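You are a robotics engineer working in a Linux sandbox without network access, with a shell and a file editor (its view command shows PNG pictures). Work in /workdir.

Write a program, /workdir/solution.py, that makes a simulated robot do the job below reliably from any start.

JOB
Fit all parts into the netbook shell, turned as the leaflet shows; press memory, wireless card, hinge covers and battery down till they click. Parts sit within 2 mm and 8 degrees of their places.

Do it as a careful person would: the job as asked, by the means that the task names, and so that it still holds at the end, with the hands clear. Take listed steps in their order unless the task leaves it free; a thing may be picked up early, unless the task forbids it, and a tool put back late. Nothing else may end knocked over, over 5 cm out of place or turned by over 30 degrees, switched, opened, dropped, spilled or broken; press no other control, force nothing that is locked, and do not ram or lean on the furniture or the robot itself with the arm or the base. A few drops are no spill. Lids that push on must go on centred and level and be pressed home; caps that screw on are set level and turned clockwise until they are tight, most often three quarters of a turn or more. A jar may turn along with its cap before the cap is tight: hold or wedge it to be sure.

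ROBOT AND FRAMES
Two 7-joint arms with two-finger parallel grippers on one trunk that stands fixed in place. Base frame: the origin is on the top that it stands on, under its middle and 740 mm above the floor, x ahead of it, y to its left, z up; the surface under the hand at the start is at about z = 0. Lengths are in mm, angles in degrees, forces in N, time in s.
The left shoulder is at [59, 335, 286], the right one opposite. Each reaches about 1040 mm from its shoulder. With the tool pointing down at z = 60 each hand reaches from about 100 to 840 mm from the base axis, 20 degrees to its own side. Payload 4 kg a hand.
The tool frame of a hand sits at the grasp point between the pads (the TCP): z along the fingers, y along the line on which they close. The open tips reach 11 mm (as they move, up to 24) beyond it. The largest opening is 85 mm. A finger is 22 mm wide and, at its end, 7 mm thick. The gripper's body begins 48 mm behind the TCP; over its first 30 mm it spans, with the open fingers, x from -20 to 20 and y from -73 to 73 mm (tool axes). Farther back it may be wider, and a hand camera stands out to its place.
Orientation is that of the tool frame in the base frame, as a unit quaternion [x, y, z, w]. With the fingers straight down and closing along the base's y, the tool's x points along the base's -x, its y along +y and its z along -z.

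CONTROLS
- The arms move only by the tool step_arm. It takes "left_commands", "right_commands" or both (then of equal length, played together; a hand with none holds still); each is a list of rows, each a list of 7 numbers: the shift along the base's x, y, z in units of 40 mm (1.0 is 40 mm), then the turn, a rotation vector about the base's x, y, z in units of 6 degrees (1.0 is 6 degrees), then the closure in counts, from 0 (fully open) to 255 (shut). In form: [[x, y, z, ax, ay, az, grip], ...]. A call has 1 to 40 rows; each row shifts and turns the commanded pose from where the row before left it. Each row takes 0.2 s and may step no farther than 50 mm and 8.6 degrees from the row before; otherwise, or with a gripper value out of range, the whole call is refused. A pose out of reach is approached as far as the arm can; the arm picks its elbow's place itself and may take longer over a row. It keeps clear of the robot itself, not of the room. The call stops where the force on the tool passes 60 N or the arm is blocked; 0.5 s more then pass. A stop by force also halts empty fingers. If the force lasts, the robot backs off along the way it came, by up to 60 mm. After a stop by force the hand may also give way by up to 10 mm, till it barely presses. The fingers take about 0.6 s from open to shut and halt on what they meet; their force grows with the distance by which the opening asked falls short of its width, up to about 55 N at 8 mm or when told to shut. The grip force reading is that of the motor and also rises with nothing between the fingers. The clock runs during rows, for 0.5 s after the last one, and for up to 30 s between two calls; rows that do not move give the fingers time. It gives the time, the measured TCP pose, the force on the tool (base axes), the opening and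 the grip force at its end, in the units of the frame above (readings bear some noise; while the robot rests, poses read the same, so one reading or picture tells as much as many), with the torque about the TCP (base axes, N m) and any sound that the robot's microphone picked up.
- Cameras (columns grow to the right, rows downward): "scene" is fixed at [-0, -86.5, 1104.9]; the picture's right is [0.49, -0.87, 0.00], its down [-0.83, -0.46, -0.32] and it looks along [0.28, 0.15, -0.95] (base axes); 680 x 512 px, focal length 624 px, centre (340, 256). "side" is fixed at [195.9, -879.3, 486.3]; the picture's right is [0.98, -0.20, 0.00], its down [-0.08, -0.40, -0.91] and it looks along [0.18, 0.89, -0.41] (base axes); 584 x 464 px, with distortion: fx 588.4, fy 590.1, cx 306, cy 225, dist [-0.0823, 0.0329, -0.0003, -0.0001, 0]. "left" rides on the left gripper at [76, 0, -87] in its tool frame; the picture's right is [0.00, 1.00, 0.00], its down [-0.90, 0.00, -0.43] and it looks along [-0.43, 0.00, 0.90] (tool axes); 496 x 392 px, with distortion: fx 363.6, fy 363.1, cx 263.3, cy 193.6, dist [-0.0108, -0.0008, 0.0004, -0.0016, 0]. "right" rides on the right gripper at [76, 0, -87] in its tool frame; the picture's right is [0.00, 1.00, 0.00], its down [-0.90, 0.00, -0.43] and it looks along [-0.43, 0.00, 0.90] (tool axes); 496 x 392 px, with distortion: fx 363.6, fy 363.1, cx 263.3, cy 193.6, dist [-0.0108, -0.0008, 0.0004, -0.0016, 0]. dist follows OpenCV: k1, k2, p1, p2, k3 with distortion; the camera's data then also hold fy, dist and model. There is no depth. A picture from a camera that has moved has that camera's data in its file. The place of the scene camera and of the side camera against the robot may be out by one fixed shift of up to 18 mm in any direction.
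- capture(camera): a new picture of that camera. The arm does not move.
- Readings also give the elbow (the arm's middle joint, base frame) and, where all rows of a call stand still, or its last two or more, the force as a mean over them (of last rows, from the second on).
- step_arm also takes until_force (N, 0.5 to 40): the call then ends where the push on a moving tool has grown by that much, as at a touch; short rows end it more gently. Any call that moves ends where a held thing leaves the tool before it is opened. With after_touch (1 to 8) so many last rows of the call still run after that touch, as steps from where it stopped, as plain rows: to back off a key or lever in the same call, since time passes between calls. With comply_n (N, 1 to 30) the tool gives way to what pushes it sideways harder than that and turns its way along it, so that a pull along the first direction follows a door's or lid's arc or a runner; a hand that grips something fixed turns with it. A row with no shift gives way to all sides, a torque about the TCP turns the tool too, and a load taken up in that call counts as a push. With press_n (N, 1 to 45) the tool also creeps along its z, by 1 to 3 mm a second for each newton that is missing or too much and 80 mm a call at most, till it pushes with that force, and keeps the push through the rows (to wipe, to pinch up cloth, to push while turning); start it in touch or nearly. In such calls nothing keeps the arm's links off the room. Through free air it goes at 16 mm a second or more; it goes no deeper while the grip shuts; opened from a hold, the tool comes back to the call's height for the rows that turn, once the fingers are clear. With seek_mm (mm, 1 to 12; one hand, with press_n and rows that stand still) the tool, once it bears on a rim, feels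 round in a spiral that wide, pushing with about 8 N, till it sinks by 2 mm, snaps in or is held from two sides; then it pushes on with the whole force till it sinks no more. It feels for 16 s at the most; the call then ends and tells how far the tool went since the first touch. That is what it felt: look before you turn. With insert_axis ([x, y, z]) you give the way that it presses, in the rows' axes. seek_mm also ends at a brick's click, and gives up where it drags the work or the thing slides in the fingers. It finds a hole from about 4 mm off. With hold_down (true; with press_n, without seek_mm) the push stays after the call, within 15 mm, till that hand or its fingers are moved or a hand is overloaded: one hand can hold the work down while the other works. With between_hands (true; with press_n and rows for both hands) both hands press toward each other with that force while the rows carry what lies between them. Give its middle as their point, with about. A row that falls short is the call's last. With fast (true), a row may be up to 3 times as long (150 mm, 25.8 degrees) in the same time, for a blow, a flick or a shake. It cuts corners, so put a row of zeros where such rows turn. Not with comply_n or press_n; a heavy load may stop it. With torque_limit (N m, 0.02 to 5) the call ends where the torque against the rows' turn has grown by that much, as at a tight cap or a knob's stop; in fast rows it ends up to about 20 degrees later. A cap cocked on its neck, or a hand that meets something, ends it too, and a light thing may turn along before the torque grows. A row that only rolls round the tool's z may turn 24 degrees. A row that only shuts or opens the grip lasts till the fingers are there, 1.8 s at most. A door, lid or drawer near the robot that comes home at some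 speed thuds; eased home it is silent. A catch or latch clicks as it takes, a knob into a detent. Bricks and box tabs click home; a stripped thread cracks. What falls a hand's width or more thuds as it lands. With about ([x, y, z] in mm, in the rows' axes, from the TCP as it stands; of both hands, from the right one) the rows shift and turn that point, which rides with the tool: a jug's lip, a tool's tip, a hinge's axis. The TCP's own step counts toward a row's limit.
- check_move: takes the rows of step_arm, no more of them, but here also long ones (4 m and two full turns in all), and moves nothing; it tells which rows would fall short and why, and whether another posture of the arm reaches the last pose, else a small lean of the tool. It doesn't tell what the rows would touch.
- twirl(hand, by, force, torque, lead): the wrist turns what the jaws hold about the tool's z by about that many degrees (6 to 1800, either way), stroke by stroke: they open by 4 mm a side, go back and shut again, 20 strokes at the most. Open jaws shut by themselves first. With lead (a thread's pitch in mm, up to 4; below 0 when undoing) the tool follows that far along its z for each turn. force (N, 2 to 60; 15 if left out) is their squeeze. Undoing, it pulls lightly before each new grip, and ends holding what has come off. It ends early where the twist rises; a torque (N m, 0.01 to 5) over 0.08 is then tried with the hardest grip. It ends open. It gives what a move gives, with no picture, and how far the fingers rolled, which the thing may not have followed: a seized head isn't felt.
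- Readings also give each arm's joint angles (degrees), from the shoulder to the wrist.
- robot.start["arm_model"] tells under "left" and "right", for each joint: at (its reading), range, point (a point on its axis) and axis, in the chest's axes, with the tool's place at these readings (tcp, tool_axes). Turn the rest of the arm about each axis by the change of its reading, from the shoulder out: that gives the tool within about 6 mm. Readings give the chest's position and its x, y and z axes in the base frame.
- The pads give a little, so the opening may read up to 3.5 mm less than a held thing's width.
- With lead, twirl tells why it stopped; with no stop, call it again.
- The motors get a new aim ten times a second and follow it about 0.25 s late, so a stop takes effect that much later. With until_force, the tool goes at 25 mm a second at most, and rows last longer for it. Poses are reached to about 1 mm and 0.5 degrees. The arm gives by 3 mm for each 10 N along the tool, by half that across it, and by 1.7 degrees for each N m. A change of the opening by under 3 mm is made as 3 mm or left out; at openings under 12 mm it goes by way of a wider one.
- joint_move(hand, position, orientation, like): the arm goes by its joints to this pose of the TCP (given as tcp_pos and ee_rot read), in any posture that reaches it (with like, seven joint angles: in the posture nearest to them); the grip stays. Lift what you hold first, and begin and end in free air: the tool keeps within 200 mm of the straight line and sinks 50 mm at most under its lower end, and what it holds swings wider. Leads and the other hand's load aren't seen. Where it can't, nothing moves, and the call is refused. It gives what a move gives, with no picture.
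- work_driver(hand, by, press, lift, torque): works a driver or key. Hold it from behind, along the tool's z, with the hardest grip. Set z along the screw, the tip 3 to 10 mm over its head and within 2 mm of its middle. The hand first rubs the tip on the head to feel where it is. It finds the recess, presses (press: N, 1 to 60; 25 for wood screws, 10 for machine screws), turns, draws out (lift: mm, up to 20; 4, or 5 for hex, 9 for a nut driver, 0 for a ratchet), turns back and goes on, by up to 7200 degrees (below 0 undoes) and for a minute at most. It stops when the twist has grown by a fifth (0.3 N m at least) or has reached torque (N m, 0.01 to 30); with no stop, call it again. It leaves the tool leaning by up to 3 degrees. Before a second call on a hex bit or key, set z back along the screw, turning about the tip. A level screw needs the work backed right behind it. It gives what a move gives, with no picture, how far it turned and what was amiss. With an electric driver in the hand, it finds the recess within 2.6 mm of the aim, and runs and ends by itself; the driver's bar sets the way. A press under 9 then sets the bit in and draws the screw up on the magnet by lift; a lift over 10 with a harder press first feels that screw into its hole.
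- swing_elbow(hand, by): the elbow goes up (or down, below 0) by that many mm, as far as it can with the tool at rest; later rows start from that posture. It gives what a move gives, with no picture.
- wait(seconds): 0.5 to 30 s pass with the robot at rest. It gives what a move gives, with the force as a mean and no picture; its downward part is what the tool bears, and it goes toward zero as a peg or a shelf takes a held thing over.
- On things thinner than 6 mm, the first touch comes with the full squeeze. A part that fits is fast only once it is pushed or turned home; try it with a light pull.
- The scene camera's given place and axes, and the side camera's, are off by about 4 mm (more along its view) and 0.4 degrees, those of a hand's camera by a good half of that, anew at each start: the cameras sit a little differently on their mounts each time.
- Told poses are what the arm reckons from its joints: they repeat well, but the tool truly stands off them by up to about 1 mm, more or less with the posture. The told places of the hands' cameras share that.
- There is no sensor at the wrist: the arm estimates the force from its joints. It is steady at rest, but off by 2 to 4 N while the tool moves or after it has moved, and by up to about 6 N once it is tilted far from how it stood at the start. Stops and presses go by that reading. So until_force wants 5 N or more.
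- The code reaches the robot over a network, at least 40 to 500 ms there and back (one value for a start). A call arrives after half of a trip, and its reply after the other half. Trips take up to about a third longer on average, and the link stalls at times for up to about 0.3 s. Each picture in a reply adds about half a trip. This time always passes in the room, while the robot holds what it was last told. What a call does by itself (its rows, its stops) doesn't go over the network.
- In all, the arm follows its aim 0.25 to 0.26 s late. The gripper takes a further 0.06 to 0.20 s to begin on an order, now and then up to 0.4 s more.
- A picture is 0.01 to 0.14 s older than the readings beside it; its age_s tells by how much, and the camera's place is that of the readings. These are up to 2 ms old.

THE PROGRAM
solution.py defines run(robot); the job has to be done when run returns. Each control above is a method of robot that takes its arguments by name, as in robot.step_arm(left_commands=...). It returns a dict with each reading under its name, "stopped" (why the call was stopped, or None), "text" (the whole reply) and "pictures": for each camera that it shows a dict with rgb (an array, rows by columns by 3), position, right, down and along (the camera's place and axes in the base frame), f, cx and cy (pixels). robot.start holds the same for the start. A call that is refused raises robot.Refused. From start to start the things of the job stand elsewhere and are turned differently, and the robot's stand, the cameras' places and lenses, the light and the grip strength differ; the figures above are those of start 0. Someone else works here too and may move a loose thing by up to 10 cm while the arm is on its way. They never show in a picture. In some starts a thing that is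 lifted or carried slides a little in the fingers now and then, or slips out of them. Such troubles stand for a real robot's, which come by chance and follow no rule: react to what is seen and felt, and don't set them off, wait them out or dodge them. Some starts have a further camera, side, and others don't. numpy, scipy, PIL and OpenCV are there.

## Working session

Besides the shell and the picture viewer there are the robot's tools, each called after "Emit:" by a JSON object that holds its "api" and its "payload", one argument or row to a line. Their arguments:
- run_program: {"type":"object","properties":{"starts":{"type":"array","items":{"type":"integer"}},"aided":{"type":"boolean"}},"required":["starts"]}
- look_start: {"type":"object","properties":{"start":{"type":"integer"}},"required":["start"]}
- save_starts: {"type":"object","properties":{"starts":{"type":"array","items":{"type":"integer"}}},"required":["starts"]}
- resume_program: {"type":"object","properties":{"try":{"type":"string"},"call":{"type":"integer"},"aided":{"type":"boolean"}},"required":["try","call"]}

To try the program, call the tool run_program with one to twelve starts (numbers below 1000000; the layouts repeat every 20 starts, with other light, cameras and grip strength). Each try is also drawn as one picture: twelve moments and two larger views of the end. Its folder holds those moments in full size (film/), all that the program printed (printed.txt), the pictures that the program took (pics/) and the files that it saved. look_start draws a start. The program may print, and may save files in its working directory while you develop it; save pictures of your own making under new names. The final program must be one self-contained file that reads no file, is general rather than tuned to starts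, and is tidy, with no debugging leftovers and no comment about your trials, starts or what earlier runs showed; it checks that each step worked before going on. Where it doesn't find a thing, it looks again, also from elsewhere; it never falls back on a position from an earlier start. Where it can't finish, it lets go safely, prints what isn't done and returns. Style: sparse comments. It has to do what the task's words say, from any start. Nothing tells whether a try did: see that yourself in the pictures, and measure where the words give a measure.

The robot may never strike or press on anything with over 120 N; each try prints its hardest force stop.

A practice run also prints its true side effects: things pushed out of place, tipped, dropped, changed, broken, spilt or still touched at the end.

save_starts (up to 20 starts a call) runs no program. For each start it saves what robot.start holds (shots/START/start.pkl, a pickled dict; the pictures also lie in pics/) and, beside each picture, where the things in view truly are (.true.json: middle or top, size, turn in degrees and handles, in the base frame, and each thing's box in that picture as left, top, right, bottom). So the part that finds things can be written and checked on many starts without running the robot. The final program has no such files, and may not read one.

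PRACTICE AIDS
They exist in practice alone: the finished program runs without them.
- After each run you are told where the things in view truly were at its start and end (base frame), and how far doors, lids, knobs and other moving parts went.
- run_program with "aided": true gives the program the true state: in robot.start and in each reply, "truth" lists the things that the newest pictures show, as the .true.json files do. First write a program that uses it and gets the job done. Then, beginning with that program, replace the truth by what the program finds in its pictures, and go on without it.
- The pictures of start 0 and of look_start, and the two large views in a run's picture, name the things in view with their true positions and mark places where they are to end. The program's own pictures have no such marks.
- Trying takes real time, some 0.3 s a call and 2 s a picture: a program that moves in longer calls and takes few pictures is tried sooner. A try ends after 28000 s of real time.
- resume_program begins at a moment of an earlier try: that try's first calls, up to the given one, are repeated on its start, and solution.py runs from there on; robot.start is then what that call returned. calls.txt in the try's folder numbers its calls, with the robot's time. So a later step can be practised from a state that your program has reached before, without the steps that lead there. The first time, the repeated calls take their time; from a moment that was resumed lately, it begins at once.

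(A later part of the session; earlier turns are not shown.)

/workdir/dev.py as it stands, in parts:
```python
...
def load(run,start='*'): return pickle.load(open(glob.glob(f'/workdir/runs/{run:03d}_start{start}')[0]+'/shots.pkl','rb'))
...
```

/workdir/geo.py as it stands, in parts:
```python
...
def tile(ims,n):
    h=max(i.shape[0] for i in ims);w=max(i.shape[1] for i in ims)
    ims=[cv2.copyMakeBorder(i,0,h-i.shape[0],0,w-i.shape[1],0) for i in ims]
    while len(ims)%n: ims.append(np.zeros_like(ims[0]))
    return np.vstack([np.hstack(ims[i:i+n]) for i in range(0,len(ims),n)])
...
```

```bash
cd /workdir; L=runs/007_start0/log.txt; grep -v "^  #" $L | grep -vE "^(shell|base)" | cut -c1-150 | sed -n '1,75p'; echo ...; tail -32 $L | cut -c1-220
```

```text
inspect port board s0.63 n512 [-0.87  0.26 -0.24  0.51 14.4  -0.1 ]
inspect hinge s0.59 n451 [-4.96 -1.01  1.01  0.67 32.51 -0.66]
===== speaker
inspect speaker s0.87 n258 [ 0.21  0.35  0.11 -0.32  0.08  0.05]
PLAN speaker ('right', np.float64(9.7), 28, 4.0, array([202.5, 182.5,   8. ]), array([-15.63,   0.  ,  26.8 ]), 33.67164526253998, 33.75)
pregrasp s0.81 n156 [-0.33  0.17 -0.06  0.25 -0.08  0.15]
all s0.83 n414 [ 0.04  0.1  -0.2   0.37 -0.1  -0.  ]
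at grasp [ 0.64 -0.1   0.29 -0.06  0.38 -0.02]
take held
inspect speaker s0.79 n307 [ 0.62 -0.34 -0.09 -0.42  0.03 -0.41]
PLAN speaker ('right', np.float64(1.2), 28, 4.0, 'seat', array([ 0.  ,  0.  , 31.37]), 0.2974733199188506, 0.0)
pregrasp s0.82 n156 [ 0.64 -0.15  0.83  0.11 -0.14  0.03]
all s0.77 n463 [ 0.06 -0.04 -0.05  0.02 -0.01 -0.17]
at grasp [-0.04 -0.36 -0.3   0.11 -0.14 -0.07]
take held
in hand s0.79 n122 [ 0.21 -0.12  0.39  0.19 -0.04  0.09]
in hand s0.67 n122 [0.04 0.03 0.08 0.13 0.08 0.1 ]
off [ 0.03 -0.01 -0.18] [0.08 0.07 0.28]
down [0.24 0.01 0.82] [ 1.1 -1.2  5.2]
in hand s0.78 n102 [-0.07  0.01 -0.01  0.1   0.22  0.11]
CHECK speaker s0.76 n280 [ 0.23 -0.02  0.95  0.03  0.34 -0.57]
===== speaker
inspect speaker s0.80 n334 [ 0.63 -0.23 -0.36 -0.21  0.46 -0.68]
PLAN speaker ('right', np.float64(6.7), 20, 4.0, 'seat', array([ 0.  ,  4.67, 33.95]), 22.716896728605178, 22.46944031567901)
pregrasp s0.82 n150 [ 0.18  0.25  0.31  0.35 -0.46  0.24]
all s0.79 n484 [ 0.04  0.    0.05  0.25 -0.05  0.04]
at grasp [-0.7   0.11  0.37  0.21 -0.11  0.05]
take held
in hand s0.79 n120 [ 0.19 -0.43  0.31  0.06 -0.23 -0.02]
in hand s0.72 n120 [ 0.03  0.04  0.02  0.   -0.1   0.13]
off [-0.08 -0.39 -0.07] [0.11 0.44 0.14]
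in hand s0.74 n120 [ 0.03  0.04  0.02  0.03 -0.11  0.14]
off [0.53 0.03 0.29] [0.55 0.06 0.36]
in hand s0.73 n120 [ 0.03 -0.04 -0.02 -0.01 -0.05  0.  ]
off [-0.69 -0.12 -0.82] [0.74 0.18 0.88]
in hand s0.71 n120 [ 0.02  0.06  0.03  0.02 -0.04 -0.1 ]
off [0.49 0.54 0.53] [0.57 0.59 0.58]
in hand s0.71 n120 [-0.03  0.01  0.01  0.01  0.05  0.14]
off [ 0.27 -0.51  0.09] [0.35 0.53 0.15]
down [0.09 0.19 1.1 ] [ 0.8 -0.7  0. ]
in hand s0.78 n107 [ 0.04 -0.14 -0.07 -0.02 -0.07 -0.13]
CHECK speaker s0.80 n274 [-0.14  0.01  0.91 -0.12 -0.23 -0.21]
===== card reader
inspect card reader s0.85 n285 [ 0.44 -0.05 -0.28 -0.88 -0.24 -0.53]
PLAN card reader ('right', np.float64(1.3), 36, 4.0, 'seat', array([ 0.  ,  0.  , 27.12]), 0.9121943287092336, 0.10088324265680626)
pregrasp s0.90 n146 [ 0.26  0.31  0.7   0.08  0.3  -0.1 ]
all s0.83 n431 [ 0.09 -0.05 -0.01 -0.09  0.1  -0.03]
at grasp [ 0.28 -0.35 -0.06 -0.06 -0.15  0.17]
take held
in hand s0.79 n118 [ 0.13  1.25 -0.46  0.41 -0.08 -0.18]
in hand s0.80 n118 [ 0.01  0.   -0.19  0.29 -0.05 -0.14]
off [ 0.54  0.4  -0.04] [0.73 0.5  0.12]
in hand s0.79 n118 [-0.   -0.09 -0.1  -0.1  -0.    0.03]
off [ 0.1  -0.08 -0.5 ] [0.14 0.12 0.58]
down [-0.34 -0.12  1.7 ] [ 1.8 -0.8  8.6]
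in hand s0.77 n96 [ 0.01 -0.09  0.05 -0.37  0.01  0.06]
in hand s0.75 n112 [-0.   -0.15 -0.16  0.1   0.37  0.43]
off [-0.04  0.16 -2.61] [0.22 0.32 2.83]
in hand s0.80 n118 [-0.02  0.02 -0.04  0.03 -0.14 -0.27]
off [-0.25 -0.25 -0.18] [0.35 0.38 0.37]
in hand s0.79 n118 [ 0.01  0.01  0.08 -0.28 -0.1  -0.16]
off [0.48 0.1  0.59] [0.61 0.19 0.67]
in hand s0.79 n118 [-0.01  0.   -0.11  0.3  -0.01  0.01]
off [-0.5  -0.31 -0.22] [0.54 0.34 0.3 ]
in hand s0.80 n118 [ 0.   -0.02  0.15 -0.49 -0.06 -0.07]
off [ 0.4  -0.01  0.01] [0.41 0.04 0.1 ]
down [0.33 0.48 1.21] [ 1.3 -0.4  9. ]
in hand s0.81 n94 [ 0.01 -0.04  0.09 -0.17  0.09  0.13]
CHECK card reader s0.82 n245 [-0.21 -0.34  0.37 -0.98  0.51 -0.1 ]
===== flash drive
inspect flash drive s0.76 n481 [ 0.22 -0.43 -0.15 -0.09  0.65 -0.3 ]
PLAN flash drive ('right', np.float64(2.4), 54, 4.0, 'seat', array([ 0.  , 14.5 , 24.33]), 0.6562650725583126, 0.10776126246832973)
pregrasp s0.73 n249 [ 0.35  0.68  0.65  0.31 -0.6   0.08]
all s0.70 n730 [ 0.12  0.01 -0.08 -0.19 -0.27 -0.03]
at grasp [ 0.11  0.51 -0.03  0.07 -0.08  0.14]
...
  #547 check every row is in reach
  #548 t728 step l 14 g127 [445.6, 322.2, 63.1] F [0.4, -1.5, 0.8] w 42.9 0.1 q [-2, 32, -5, 117, 6, 31, 14]  
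  #549 check every row is in reach
  #550 pic 116 left pregrasp
pregrasp s0.54 n500 [-0.23  0.3   0.09  0.2   0.07  0.03]
all s0.55 n1500 [-0.11  0.14  0.05  0.18 -0.07  0.02]
  #551 t731 step l 5 g127 [445.7, 321.6, 43.5] F [0.6, -1.3, 2.5] w 42.9 0.0 q [-3, 35, -5, 118, 5, 28, 14]  
  #552 t733 step l 5 g127 [445.4, 322.7, 44.1] F [-0.8, -0.5, 2.3] w 42.9 0.0 q [-2, 35, -5, 118, 6, 28, 14]  
  #553 t735 step l 5 g127 [445.3, 321.5, 42.9] F [-1.7, 0.2, 1.9] w 42.9 0.1 q [-2, 35, -4, 118, 6, 27, 13]  
  #554 t736 step l 5 g127 [445.4, 322.5, 43.9] F [-1.1, -2.6, 2.3] w 42.9 0.2 q [-2, 35, -4, 118, 6, 28, 14]  
  #555 t738 step l 6 g127 [445.7, 322.3, 36.9] F [-0.4, -0.9, 5.0] w 42.9 0.1 q [-2, 36, -4, 118, 6, 26, 13] {'until_force': 8} ["stopped in row 5 (left hand): the force on the tool changed by as much as was asked; the c
  #556 t740 step l 4 g127 [445.9, 322.3, 36.9] F [-0.5, -1.2, 3.3] w 42.9 0.4 q [-2, 36, -4, 118, 6, 26, 13] {'until_force': 8} ["stopped in row 3 (left hand): the force on the tool changed by as much as was asked; the c
at grasp [ 0.44 -0.4  -4.09 -0.04 -0.07  0.03]
  #557 t741 step l 1 g169 [446.4, 323.3, 38.2] F [-0.4, 2.2, 7.4] w 29.1 1.8 q [-2, 36, -4, 118, 6, 27, 14]  
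  #558 t742 step l 1 g169 [446.3, 323.3, 38.2] F [-0.6, 2.4, 7.7] w 29.1 1.2 q [-2, 36, -4, 118, 6, 27, 14]  
  #559 t744 step l 1 g127 [446.3, 323.4, 38.1] F [-0.4, 0.0, 1.6] w 42.9 0.1 q [-2, 36, -4, 118, 6, 27, 14]  
  #560 t745 step l 1 g127 [446.4, 323.4, 38.2] F [-0.7, 0.0, 1.8] w 42.9 0.1 q [-2, 36, -4, 118, 6, 27, 14]  
  #561 t747 step l 5 g127 [445.9, 322.6, 67.0] F [-0.4, -1.6, 1.3] w 42.9 0.0 q [-3, 32, -5, 117, 5, 32, 14]  
take lost
===== coin cell
Traceback (most recent call last):
  File "solution.py", line 1449, in run
    note('=====',seat.kind.name);j.fill(seat)
                                 ~~~~~~^^^^^^
  File "solution.py", line 1357, in fill
    goal = seat.poses()[0][:3, 3]
           ~~~~~~~~~~^^
  File "solution.py", line 596, in poses
    poses = [self.on.thing.pose @ self.place @ flat(0, 0, 0, 360 * k / turns) for k in range(turns)]
             ^^^^^^^^^^^^^^^^^^
AttributeError: 'NoneType' object has no attribute 'pose'
```

```bash
cd /workdir && wc -l solution.py; L=runs/007_start0/log.txt; grep -E "^(=====|down|CHECK|at grasp|off|PLAN main|inspect main)" $L | cut -c1-150 | sed -n '26,200p' | awk '{ if ($1=="off") {printf "%s ", $NF} else print }' ; grep -m1 "changed by as much" $L | cut -c150-500; grep -A8 "^PLAN main" $L | head -0; python3 - <<'E'
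from dev import *
S=load(7)
ims=[s['rgb'][:,:,::-1] for s in S if s['tag']=='pregrasp'][-6:-4]+[s['rgb'][:,:,::-1] for s in S if s['tag']=='inspect'][-2:]
cv2.imwrite('v/a.png',cv2.resize(tile(ims,2),None,fx=1.5,fy=1.5))
E
```

```text
1452 solution.py
down [0.33 0.48 1.21] [ 1.3 -0.4  9. ]
CHECK card reader s0.82 n245 [-0.21 -0.34  0.37 -0.98  0.51 -0.1 ]
===== flash drive
at grasp [ 0.11  0.51 -0.03  0.07 -0.08  0.14]
0.47] 0.49] 0.64] 0.33] 0.23] down [ 0.13 -0.13  0.7 ] [2.2 0.7 0.3]
CHECK flash drive s0.79 n448 [-0.13  0.01  0.53  0.05  0.23  0.32]
===== port board
at grasp [-0.15  0.45 -0.21 -0.06  0.15  0.09]
0.64] 0.26] 0.49] down [-0.05 -0.41 -0.43] [2.  0.  4.6]
CHECK port board s0.74 n466 [ 0.32  0.19 -0.12  0.68 -0.04  0.11]
===== charging inlet
at grasp [ 0.01  0.11  0.22  0.1   0.08 -0.21]
0.07] 0.29] down [ 0.58 -0.05  1.24] [ 0.9 -0.7  6.2]
CHECK charging inlet s0.64 n165 [-0.07  0.17  0.69 -0.    0.29  0.06]
===== drive buffer
at grasp [-0.02  0.26  0.1   0.33  0.06 -0.17]
0.38] 0.13] 0.28] down [-0.37 -0.31  6.95] [2.2 0.  0.7]
0.34] 0.75] down [ 0.03  0.06 -0.35] [ 3.2 -0.2  5.6]
CHECK drive buffer s0.84 n91 [ 0.13  0.23 -0.5  -0.46  0.14 -0.57]
===== drive buffer
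at grasp [-0.14 -0.18  0.39  0.22  0.23  0.1 ]
0.35] 0.14] 0.39] down [-0.03 -0.59  6.38] [0.8 0.5 1.1]
1.36] 0.31] down [-0.05 -0.17 -0.7 ] [2.7 0.2 3. ]
CHECK drive buffer s0.84 n102 [-0.29 -0.07 -0.15  0.3   0.14 -0.31]
===== main board
inspect main board s0.58 n1000 [ 0.12  0.59 -1.55  0.11  0.06 -0.3 ]
PLAN main board ('left', np.float64(2.2), 34.8, 4.0, 'seat', array([  3.  , -24.  ,  25.66]), 0.13197644782911766, 0.07498758461173338)
at grasp [ 0.75  0.06 -4.49  0.04  0.1  -0.18]
inspect main board s0.58 n1000 [ 0.21  0.15 -0.11  0.03 -0.15 -0.02]
PLAN main board ('left', np.float64(2.2), 34.8, 4.0, 'seat', array([  3.  , -24.  ,  25.66]), 0.26117499598964855, 0.07498758461173338)
at grasp [ 1.02 -0.07 -4.66  0.   -0.15 -0.1 ]
inspect main board s0.59 n1000 [ 0.12 -0.11 -0.44  0.07  0.22  0.05]
PLAN main board ('left', np.float64(2.2), 34.8, 4.0, 'seat', array([  3.  , -24.  ,  25.66]), 0.19803256915696466, 0.07498758461173338)
at grasp [ 0.79 -0.24 -5.07 -0.15  0.11 -0.07]
inspect main board s0.59 n1000 [ 0.07 -0.56 -0.14 -0.11  0.14 -0.06]
PLAN main board ('left', np.float64(2.2), 34.8, 4.0, 'seat', array([  3.  , -24.  ,  25.66]), 0.23353926976710682, 0.07498758461173338)
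at grasp [ 0.42  0.04 -4.87 -0.2   0.24  0.02]
inspect main board s0.57 n1000 [-0.02  0.14 -0.28  0.17  0.33  0.48]
PLAN main board ('left', np.float64(2.2), 34.8, 4.0, 'seat', array([  3.  , -24.  ,  25.66]), 0.23616664034005908, 0.07498758461173338)
at grasp [ 1.28  0.14 -4.39 -0.11 -0.17  0.07]
inspect main board s0.59 n1000 [ 0.27 -0.23  0.28  0.02 -0.02  0.07]
PLAN main board ('left', np.float64(2.2), 34.8, 4.0, 'seat', array([  3.  , -24.  ,  25.66]), 0.09900999885684314, 0.07498758461173338)
at grasp [ 0.44 -0.4  -4.09 -0.04 -0.07  0.03]
===== coin cell
 (right hand): the force on the tool changed by as much as was asked; the commanded pose now lies on the row's line, as far along as the tool got"]
```

View /workdir/v/a.png

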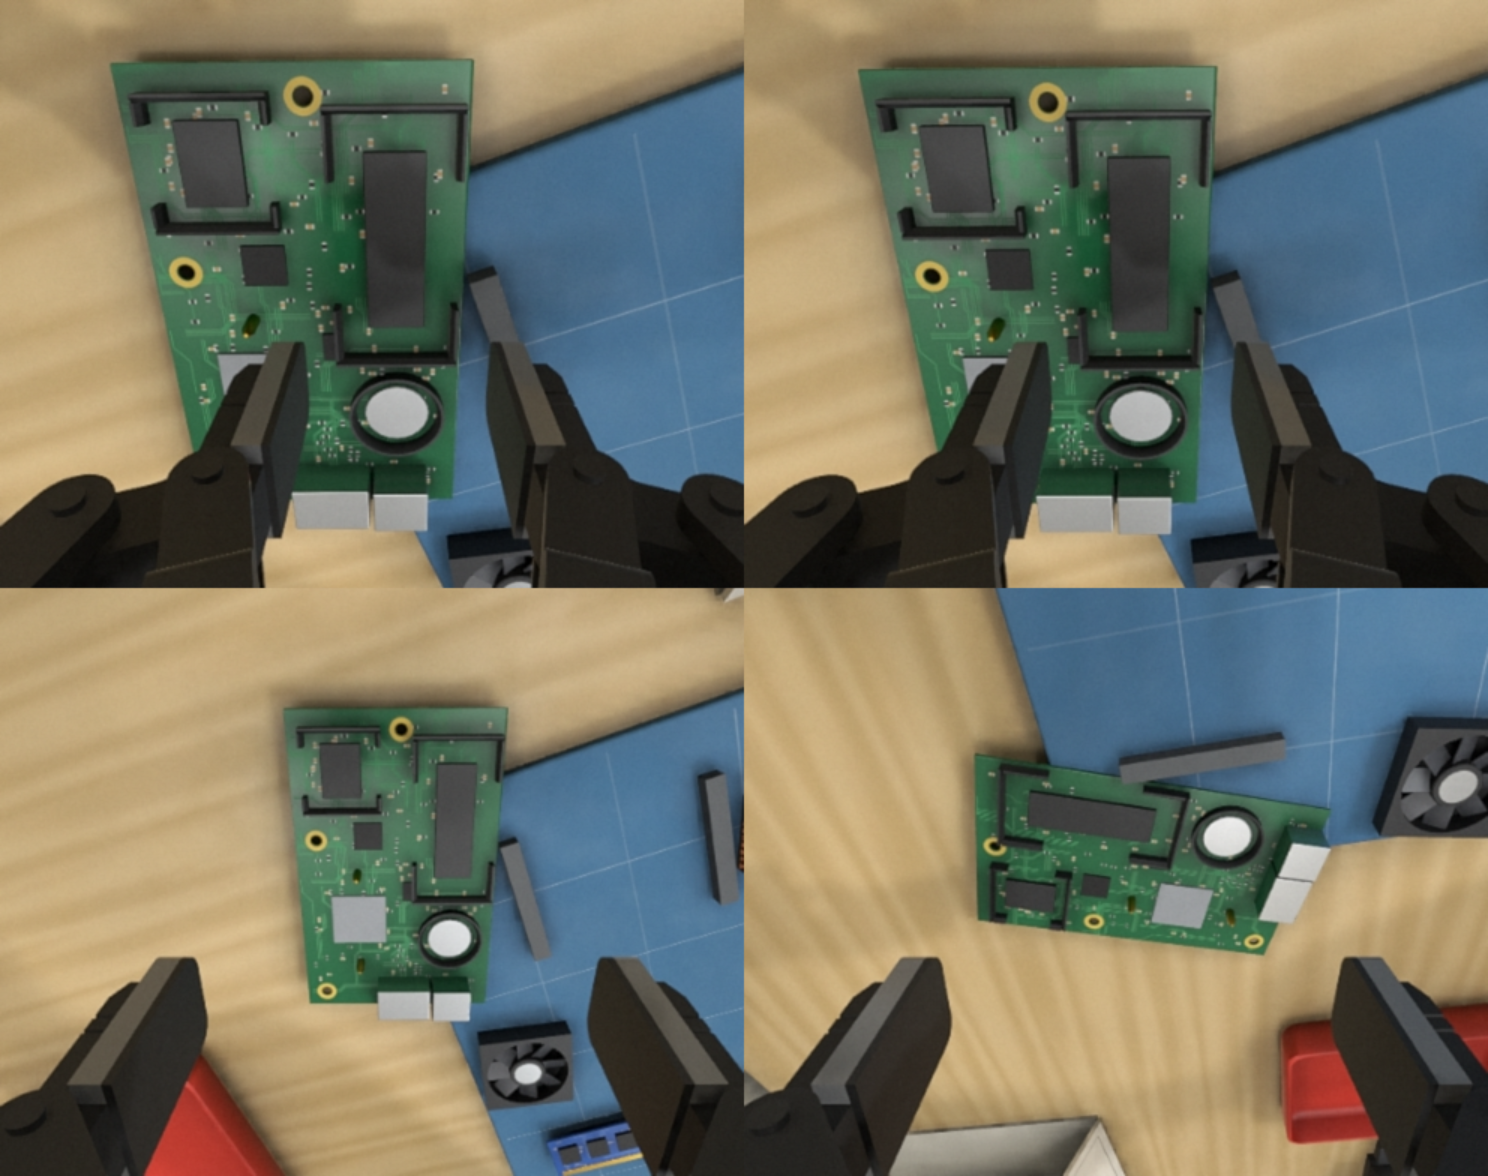

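```bash
cd /workdir && wc -l src/*.py *.py && cat mk.sh
```

```text
   215 src/a_base.py
    11 src/b_stuff.py
   193 src/c_models.py
   150 src/d_view.py
    92 src/f_bench.py
   265 src/g_arm.py
   214 src/h_plan.py
   241 src/j_job.py
    34 body.py
    52 dev.py
    31 ex.py
    37 geo.py
    21 kin.py
    24 m2.py
    21 m3.py
    50 m4.py
    23 m5.py
    16 m6.py
    45 m_shell.py
  1452 solution.py
    37 spy.py
    14 t1.py
    27 t2.py
  3265 total
#!/bin/bash
cd /workdir; cat src/*.py spy.py ${1:-body.py} > solution.py; python3 -m py_compile solution.py
```

```bash
cd /workdir && cat src/a_base.py src/b_stuff.py src/c_models.py
```

```text
"""Fits the parts into the netbook shell, in the leaflet's order, guided by the hand cameras."""
import functools
import itertools
import math

import cv2
import numpy as np
from scipy import ndimage
from scipy.spatial import ConvexHull
from scipy.spatial.transform import Rotation


# ---------------------------------------------------------------- frames (mm, degrees)

UP = np.array([0.0, 0.0, 1.0])
DOWN = np.diag([-1.0, 1.0, -1.0])


def norm(v):
    return float(np.linalg.norm(v))


def unit(v):
    v = np.asarray(v, float)
    return v / np.maximum(np.linalg.norm(v, axis=-1, keepdims=True), 1e-12)


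def turn(vector):
    return cv2.Rodrigues(np.radians(np.asarray(vector, float)))[0]


def turn_of(R):
    return Rotation.from_matrix(R).as_rotvec(degrees=True)


def rz(angle):
    return turn([0, 0, angle])


def frame(R=None, p=(0, 0, 0)):
    T = np.eye(4)
    if R is not None:
        T[:3, :3] = R
    T[:3, 3] = p
    return T


def flat(x, y, z=0.0, yaw=0.0):
    return frame(rz(yaw), (x, y, z))


def inv(T):
    return frame(T[:3, :3].T, -T[:3, :3].T @ T[:3, 3])


def apply(T, points):
    return np.asarray(points, float) @ T[:3, :3].T + T[:3, 3]


def shifted(T, d):
    return frame(T[:3, :3], T[:3, 3] + d)


def raised(T, height):
    return shifted(T, UP * height)


def nudged(T, twist):
    """T after a small shift and turn that are given in its own axes."""
    return T @ frame(turn(twist[3:]), twist[:3])


def twist_between(A, B):
    D = inv(A) @ B
    return np.r_[D[:3, 3], turn_of(D[:3, :3])]


def yaw_of(T):
    return math.degrees(math.atan2(T[1, 0] - T[0, 1], T[0, 0] + T[1, 1]))


def tilt_of(T):
    return math.degrees(math.acos(np.clip(T[2, 2], -1, 1)))


def wrap(angle, period=360.0):
    return (angle + period / 2) % period - period / 2


def turn_onto(a, b):
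    """The least turn that takes direction a to direction b."""
    axis = np.cross(a, b)
    if norm(axis) < 1e-9 and np.dot(a, b) < 0:
        return turn(180 * unit(np.cross(a, np.roll(a, 1) + [0.1, 0.2, 0.3])))
    return turn(unit(axis) * math.degrees(math.atan2(norm(axis), np.dot(a, b))))


# ---------------------------------------------------------------- shapes made of convex solids

class Solid:
    def __init__(self, points, stuff, mark=False):
        self.points = np.asarray(points, float)
        self.stuff = stuff
        self.mark = mark

    def moved(self, T):
        return Solid(apply(T, self.points), self.stuff, self.mark)


def oblong(x, y, w, d):
    return np.array([[x + i * w / 2, y + j * d / 2] for i, j in ((-1, -1), (1, -1), (1, 1), (-1, 1))])


def circle(x, y, diameter, n=16):
    a = 2 * np.pi * (np.arange(n) + 0.5) / n
    r = diameter / 2 / math.cos(math.pi / n) ** 0.7
    return np.c_[x + r * np.cos(a), y + r * np.sin(a)]


def stack(stuff, *levels):
    return Solid(np.vstack([np.c_[outline, np.full(len(outline), z)] for outline, z in levels]), stuff)


def prism(stuff, outline, z0, z1):
    return stack(stuff, (outline, z0), (outline, z1))


def box(stuff, x, y, w, d, z0, z1):
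    return prism(stuff, oblong(x, y, w, d), z0, z1)


def mark(stuff, outline, z, layer=1):
    """Something printed on a top face."""
    return Solid(prism(stuff, outline, z - 0.3, z + 0.03 * layer).points, stuff, True)


def scatter(solid, hull, spacing):
    """Evenly spread points on a solid's faces, as rows of place, normal, area and stuff."""
    a, b, c = solid.points[hull.simplices].transpose(1, 0, 2)
    ends = np.cumsum(np.linalg.norm(np.cross(b - a, c - a), axis=1) / 2)
    k = np.arange(math.ceil(ends[-1] / spacing ** 2)) + 0.5
    at = k * ends[-1] / len(k)
    f = np.searchsorted(ends, at)
    begins = np.r_[0, ends[:-1]]
    u, v = np.sqrt((at - begins[f]) / (ends[f] - begins[f]))[:, None], (k * 0.618034 % 1)[:, None]
    rows = np.c_[a[f] + u * (b[f] + v * (c[f] - b[f]) - a[f]), hull.equations[f, :3],
                 np.tile([ends[-1] / len(k), STUFFS.index(solid.stuff)], (len(k), 1))]
    return rows


class Model:
    """A rigid thing: its planes for ray casting, and points along its edges and on its faces."""

    def __init__(self, solids, spacing=2.0):
        self.solids = solids
        self.corners = np.vstack([s.points for s in solids])
        self.low, self.high = self.corners.min(0), self.corners.max(0)
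        self.stuffs = np.array([STUFFS.index(s.stuff) for s in solids])
        self.middles = np.array([(s.points.min(0) + s.points.max(0)) / 2 for s in solids])
        self.radii = np.array([np.linalg.norm(s.points - m, axis=1).max() for s, m in zip(solids, self.middles)])
        self.planes, edges, faces, first = [], [], [], 0
        for solid in solids:
            hull = ConvexHull(solid.points)
            planes = hull.equations
            self.planes.append(planes[np.unique(planes.round(4), axis=0, return_index=True)[1]])
            faces.append(scatter(solid, hull, spacing))
            for f, others in enumerate(hull.neighbors):
                for g in others[others > f]:
                    a, b = np.intersect1d(hull.simplices[f], hull.simplices[g])
                    facing = planes[f, :3] @ planes[g, :3]
                    on_top = min(a, b) >= len(solid.points) // 2
                    if facing < 0.9995 and (on_top or not solid.mark):
                        n = max(1, round(norm(solid.points[a] - solid.points[b]) / spacing))
                        edges += [np.r_[first + a, first + b, (k + 0.5) / n, planes[f, :3], planes[g, :3]]
                                  for k in range(n)]
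            first += len(solid.points)
        edges = np.array(edges)
        self.ends, self.share = edges[:, :2].astype(int), edges[:, 2:3]
        self.sides = edges[:, 3:].reshape(-1, 2, 3)
        a, b = self.corners[self.ends[:, 0]], self.corners[self.ends[:, 1]]
        self.edge_points, self.edge_ways = a + self.share * (b - a), unit(b - a)
        self.skin, self.normals, self.areas, self.skin_stuffs = self.bare_faces(np.vstack(faces))
        self.cloud = np.vstack([self.corners, self.edge_points, self.skin])
        self.middle, self.size = (self.low + self.high) / 2, self.high - self.low
        self.radius = norm(self.size) / 2

    def bare_faces(self, faces):
        outside = faces[:, :3] + 0.01 * faces[:, 3:6]
        bare = np.ones(len(faces), bool)
        for planes in self.planes:
            bare &= (outside @ planes[:, :3].T + planes[:, 3]).max(1) > 0
        return faces[bare, :3], faces[bare, 3:6], faces[bare, 6], faces[bare, 7].astype(int)

    def seen_from_above(self, T):
        return np.vstack([self.corners, self.edge_points, self.skin[self.normals @ T[2, :3] > 0.2]])

    def cast(self, origin, rays):
        """Per ray: the distance to the first solid, its stuff (-1: none) and its normal there."""
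        depth = np.full(len(rays), np.inf)
        stuff = np.full(len(rays), -1)
        normal = np.zeros((len(rays), 3))
        to = self.middles - origin
        near = (to ** 2).sum(1) - (rays @ to.T) ** 2 <= self.radii ** 2 + 1e-6
        for k in np.flatnonzero(near.any(0)):
            i = np.flatnonzero(near[:, k])
            planes = self.planes[k]
            slope = rays[i] @ planes[:, :3].T
            slope[np.abs(slope) < 1e-9] = 1e-9
            t = -(planes[:, :3] @ origin + planes[:, 3]) / slope
            enter = np.where(slope < 0, t, -np.inf)
            face, t_in = enter.argmax(1), enter.max(1)
            hit = (t_in < np.where(slope > 0, t, np.inf).min(1)) & (t_in > 0) & (t_in < depth[i])
            i = i[hit]
            depth[i], stuff[i], normal[i] = t_in[hit], self.stuffs[k], planes[face[hit], :3]
        return depth, stuff, normal

# ---------------------------------------------------------------- what the things look like

COLOURS = {
    'black': (52, 52, 53), 'white': (185, 183, 175), 'grey': (95, 95, 92), 'metal': (180, 180, 180),
    'green': (50, 110, 62), 'gold': (200, 165, 65), 'red': (185, 48, 40), 'purple': (135, 58, 170),
    'yellow': (225, 185, 35), 'orange': (225, 125, 45), 'copper': (160, 88, 40), 'blue': (45, 72, 150),
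    'mat': (60, 100, 135), 'wood': (180, 150, 100), 'hole': (40, 40, 40), 'label': (215, 215, 205),
    'print': (130, 130, 128),
}
STUFFS = list(COLOURS)

FLOOR = 3.0
MAT_THICKNESS = 8.0


def rounded(w, d, r):
    arcs = [np.radians(90 * k + np.linspace(0, 90, 5)) for k in range(4)]
    return np.vstack([c + r * np.c_[np.cos(a), np.sin(a)]
                      for c, a in zip(np.roll(oblong(0, 0, w - 2 * r, d - 2 * r), 2, 0), arcs)])


def ring(stuff, inner, outer, z0, z1):
    return [prism(stuff, np.array([inner[k - 1], outer[k - 1], outer[k], inner[k]]), z0, z1) for k in range(len(inner))]


def wall(stuff, a, b, z0, z1):
    """A 2 mm wall to the right of the line from a to b, bevelled toward that line."""
    a, b = np.array(a, float), np.array(b, float)
    out = unit([b[1] - a[1], a[0] - b[0]])
    foot, top = (np.array([a + t * out, a + 2 * out, b + 2 * out, b + t * out]) for t in (0, 1.85))
    return stack(stuff, (foot, z0), (foot, z1 - 1.1), (top, z1))


def pocket(x, y, w, d):
    corners = oblong(x, y, w + 0.75, d + 0.75)
    ways = unit(corners - np.roll(corners, 1, 0))
    return [wall('grey', corners[k - 1] - 2 * ways[k], corners[k] + 2 * ways[k], FLOOR, FLOOR + 3.5) for k in range(4)]


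def socket(x, y, w, d, arm):
    w, d = w / 2 + 0.38, d / 2 + 0.38
    lines = np.array([[[w, -d - 2], [w, d + 2]], [[w + 2, d], [w - arm, d]], [[w - arm, -d], [w + 2, -d]]])
    return [wall('black', *(side * line + [x, y]), 2, 6.5) for side in (-1, 1) for line in lines]


def peg(stuff, x, y, z0, z1):
    return stack(stuff, (circle(x, y, 3.7, 10), z0), (circle(x, y, 3.7, 10), z1 - 2.4), (circle(x, y, 0.8, 10), z1))


def holes(places, z, diameter, collar=0):
    return ([mark('gold', circle(x, y, collar), z) for x, y in places if collar]
            + [mark('hole', circle(x, y, diameter, 12), z, 2) for x, y in places])


def shell_solids():
    """x runs to the right in the leaflet, y to the back, z up from the mat."""
    inner = rounded(260, 178, 6)
    solids = [prism('white', inner, 0, FLOOR)] + ring('white', inner, rounded(266.3, 184.3, 9.15), 0, 10)
    for place in ((0, 63, 186, 44), (52, 9, 45, 45), (55, -64, 54, 39), (-50, -72, 36, 24),
                  (-114, -71, 20, 28), (114, -71, 20, 28), (117, 20, 18, 14)):
        solids += pocket(*place)
    solids += [peg('grey', x, -64, FLOOR, 13) for x in (19, 91)]
    solids += [peg('grey', x, y, FLOOR, 11) for x in (-114, 114) for y in (50, 74)]
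    for x, y in ((87, -15), (87, -33), (-37, 26), (9, -10), (-115, 26)):
        solids += [peg('grey', x, y, FLOOR, 12), prism('grey', circle(x, y, 9), FLOOR, 5.5)]
    return solids + [prism('grey', circle(x, y, 7.1), FLOOR, 5.5) for x, y in ((117, -24), (-115, -44), (-33, -44))]


def board_solids():
    holder = circle(-32, -24, 25.1)
    return ([box('green', 0, 0, 140, 86, 0, 2), box('label', -22, 17, 24, 24, 2, 3.2),
             box('metal', -62, -4, 16, 26, 2, 14), box('metal', -62, -25, 16, 17, 2, 15),
             box('black', 24, -24, 50.2, 16.2, 2, 4), box('black', 46, 22, 22.1, 16.1, 2, 4),
             box('black', 18, 12, 12, 12, 2, 2.5), prism('metal', circle(-32, -24, 19.4, 20), 2, 3.3),
             peg('hole', -45, 17, 2, 11.5), peg('hole', 1, 17, 2, 11.5)]
            + [wall('black', holder[k - 1], holder[k], 2, 5) for k in range(len(holder))]
            + socket(24, -24, 67.7, 30, 16.2) + socket(46, 22, 30, 27, 5.4)
            + holes([(-62, 34), (16, 34), (62, -2)], 2, 4.5, 9.3))


def inlet_solids():
    ends = [frame(np.array([[0, 0, s], [s, 0, 0], [0, 1, 0]])) for s in (-1, 1)]
    return [box('purple', 0, 0, 18, 14, 0, 14)] + [mark('black', circle(0, 9.5, 5, 12), 9).moved(T) for T in ends]


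def tapered(stuff, w, d, z0, z1, z2, inset):
    return stack(stuff, (oblong(0, 0, w, d), z0), (oblong(0, 0, w, d), z1), (oblong(0, 0, w - 2 * inset, d - 2 * inset), z2))


def tip_reach(width):
    """How far the finger tips reach beyond the TCP at this opening."""
    return math.sqrt(57.5 ** 2 - (width / 2 - 5.5) ** 2) - 33


def pad_solids(width):
    tip, a = tip_reach(width), np.radians(np.linspace(0, 90, 5))
    side = np.vstack([[11, tip - 37.4], np.c_[6.3 + 4.7 * np.cos(a), tip - 4.7 + 4.7 * np.sin(a)]])
    side = np.vstack([side, side * [-1, 1]])
    return [Solid([[x, s * (width / 2 + y), z] for x, z in side for y in span], stuff)
            for s in (-1, 1) for stuff, span in (('black', (0.1, 1.6)), ('grey', (1.6, 6.7)))]


@functools.lru_cache(maxsize=None)
def fingers(width):
    """A hull of both fingers at this opening (whole mm), in the tool's frame."""
    tip = tip_reach(width)
    levels = ((22, 7, tip), (22, 7, tip - 13), (28, 30, tip - 49), (40, 34, tip - 75))
    return Model([stack('black', *[(oblong(0, s * (width + thick) / 2, wide, thick), z) for wide, thick, z in pair])
                  for s in (-1, 1) for pair in zip(levels, levels[1:])], 9)


WRIST = Model([box('black', 0, 0, 40, 146, -80, -42), prism('black', circle(0, 0, 92, 12), -260, -66),
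               prism('black', circle(0, 0, 130, 12), -360, -260), box('black', 66, 0, 72, 96, -125, -69),
               box('black', -54, 0, 28, 60, -118, -72), box('black', 57, 0, 56, 96, -185, -145)], 14)


class Grip:
    """A pair of opposite faces: their middle, the axis between them, and their extent (across, along the axis, up)."""

    def __init__(self, middle, axis, size, cost=0.0):
        self.middle, self.axis, self.size, self.cost = np.array(middle, float), np.array(axis, float), size, cost


def grip_x(x, y, w, d, z0, z1, cost=0.0):
    return Grip((x, y, (z0 + z1) / 2), (1, 0, 0), (d, w, z1 - z0), cost)


def grip_y(x, y, w, d, z0, z1, cost=0.0):
    return Grip((x, y, (z0 + z1) / 2), (0, 1, 0), (w, d, z1 - z0), cost)


def grips_box(x, y, w, d, z0, z1, cost=0.0):
    return [grip_x(x, y, w, d, z0, z1, cost), grip_y(x, y, w, d, z0, z1, cost)]


def grips_block(w, d, h):
    return grips_box(0, 0, w, d, 0, h) + [Grip((0, 0, h / 2), (0, 0, 1), (w, h, d))]


def grips_round(diameter, h):
    return ([Grip((0, 0, h / 2), rz(a)[:, 0], (2, diameter, h)) for a in range(0, 180, 15)]
            + [Grip((0, 0, h / 2), UP, (0.7 * diameter, h, 0.7 * diameter))])


class Kind:
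    """A sort of thing. turns: in how many turns about z it is alike (0: in all); flips: alike upside down;
    rests: which of its directions may point up besides z."""

    def __init__(self, name, solids, grips=(), turns=1, flips=False, rests=(), clicks=False, spacing=1.6):
        self.name, self.model, self.grips = name, Model(solids, spacing), grips
        self.turns, self.flips, self.rests, self.clicks = turns, flips, unit([UP, *rests]), clicks
        self.flip = frame(turn([180, 0, 0]), 2 * self.model.middle)

    def resting(self, up):
        """If this direction of it points up: on which of its rests it comes to lie, and through what angle it falls."""
        ups = np.array([rz(360 * k / (self.turns or 24)) @ up for k in range(self.turns or 24)])
        if self.flips:
            ups[:, 2] = np.abs(ups[:, 2])
        nearness = (ups @ self.rests.T).max(0)
        return self.rests[nearness.argmax()], math.degrees(math.acos(min(1.0, nearness.max())))


ANY_FACE = ((1, 0, 0), (0, 1, 0), (0, 0, -1))

SHELL = Kind('shell', shell_solids(), spacing=2.2)
SPEAKER = Kind('speaker', [box('black', 0, 0, 20, 28, 0, 14), mark('metal', circle(0, 0, 16, 20), 14),
                           mark('black', circle(0, 0, 13, 20), 14, 2)], grips_block(20, 28, 14), 2, rests=ANY_FACE)
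READER = Kind('card reader', [box('yellow', 0, 0, 36, 24, 0, 10), mark('black', oblong(0, 0, 27, 3), 10)],
              grips_block(36, 24, 10), 2, rests=ANY_FACE)
DRIVE = Kind('flash drive', [box('metal', 0, 0, 54, 39, 0, 9.5), mark('label', oblong(0, 0, 42, 30), 9.5),
                             mark('orange', oblong(0, 10.5, 42, 9), 9.5, 2)], grips_box(0, 0, 54, 39, 0, 9.5), spacing=2)
PORT = Kind('port board', [box('green', 0, 0, 44, 34, 0, 1.8), box('metal', 13, 0, 16, 28, 1.8, 12)]
            + holes([(-15, -9), (-15, 9)], 1.8, 5.2, 9.3), grips_box(13, 0, 16, 28, 1.8, 12))
INLET = Kind('charging inlet', inlet_solids(), grips_block(18, 14, 14), 2, rests=ANY_FACE, spacing=1.2)
BUFFER = Kind('drive buffer', [prism('red', circle(0, 0, 11, 20), 0, 13)] + holes([(0, 0)], 13, 4.4),
              grips_round(11, 13), 0, flips=True, rests=[(1, 0, 0)], spacing=1.2)
BOARD = Kind('main board', board_solids(), [grip_y(-3, -24, 18, 34.8, 2, 6.5), grip_y(51, -24, 18, 34.8, 2, 6.5, 4),
                                            grip_x(46, 22, 34.8, 31.8, 2, 6.5, 4), grip_x(-62, -4, 16, 26, 2, 14, 4)],
             spacing=2.2)
COIN = Kind('coin cell', [prism('metal', circle(0, 0, 24, 24), 0, 4.8)], grips_round(24, 4.8), 0, flips=True)
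WIRELESS = Kind('wireless card', [box('red', 0, 0, 30, 27, 0, 1.6), mark('gold', oblong(0, -11.7, 26, 3.6), 1.6),
                                  box('metal', 0, 2, 20, 15, 1.6, 3.9)], grips_box(0, 2, 20, 15, 1.6, 3.9), clicks=True)
MEMORY = Kind('memory module', [box('blue', 0, 0, 67.6, 30, 0, 1.7), mark('gold', oblong(0, -13, 62, 3.6), 1.7)]
              + [box('black', x, 3, 11, 13, 1.7, 3.6) for x in (-24, -8, 8, 24)], [grip_y(0, 0, 67.6, 30, 0, 1.7)],
              clicks=True)
FAN = Kind('fan', [box('black', 0, 0, 45, 45, 0, 10), mark('hole', circle(0, 0, 40.6, 24), 10),
                   mark('black', circle(0, 0, 17), 10, 2), mark('metal', circle(0, 0, 13.6), 10, 3)],
           grips_box(0, 0, 45, 45, 0, 10), 4, spacing=2)
SINK = Kind('heat sink', [box('copper', 0, 0, 34.4, 34, 0, 11.5), box('copper', 0, 0, 58, 12, 0, 1.6)]
            + holes([(-23, 0), (23, 0)], 1.6, 5), grips_box(0, 0, 34.4, 34, 0, 11.5), 2)
HINGE = Kind('hinge', [box('metal', 0, 0, 24, 36, 0, 2), tapered('metal', 14, 10, 2, 14.5, 17.5, 2)]
             + holes([(0, -12), (0, 12)], 2, 5.2), grips_box(0, 0, 14, 10, 2, 14.5), 2,
             rests=[(0.91, 0, -0.41), (0, 0.72, -0.7)], spacing=1.4)
COVER = Kind('hinge cover', [box('black', 0, 0, 19, 15, 0, 18)], grips_block(19, 15, 18), 2, rests=ANY_FACE, clicks=True,
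             spacing=1.2)
BATTERY = Kind('battery', [box('black', 0, 0, 186, 44, 0, 19), mark('label', oblong(0, 0, 90.4, 30.4), 19),
                           mark('print', oblong(28, 0, 24, 16), 19, 2)],
               [grip_y(0, 0, 186, 44, 0, 19)], clicks=True, spacing=2.5)


@functools.lru_cache(maxsize=None)
def mat_kind(w, d):
    return Kind('mat', [box('mat', 0, 0, w, d, 0, MAT_THICKNESS)], spacing=3)
```

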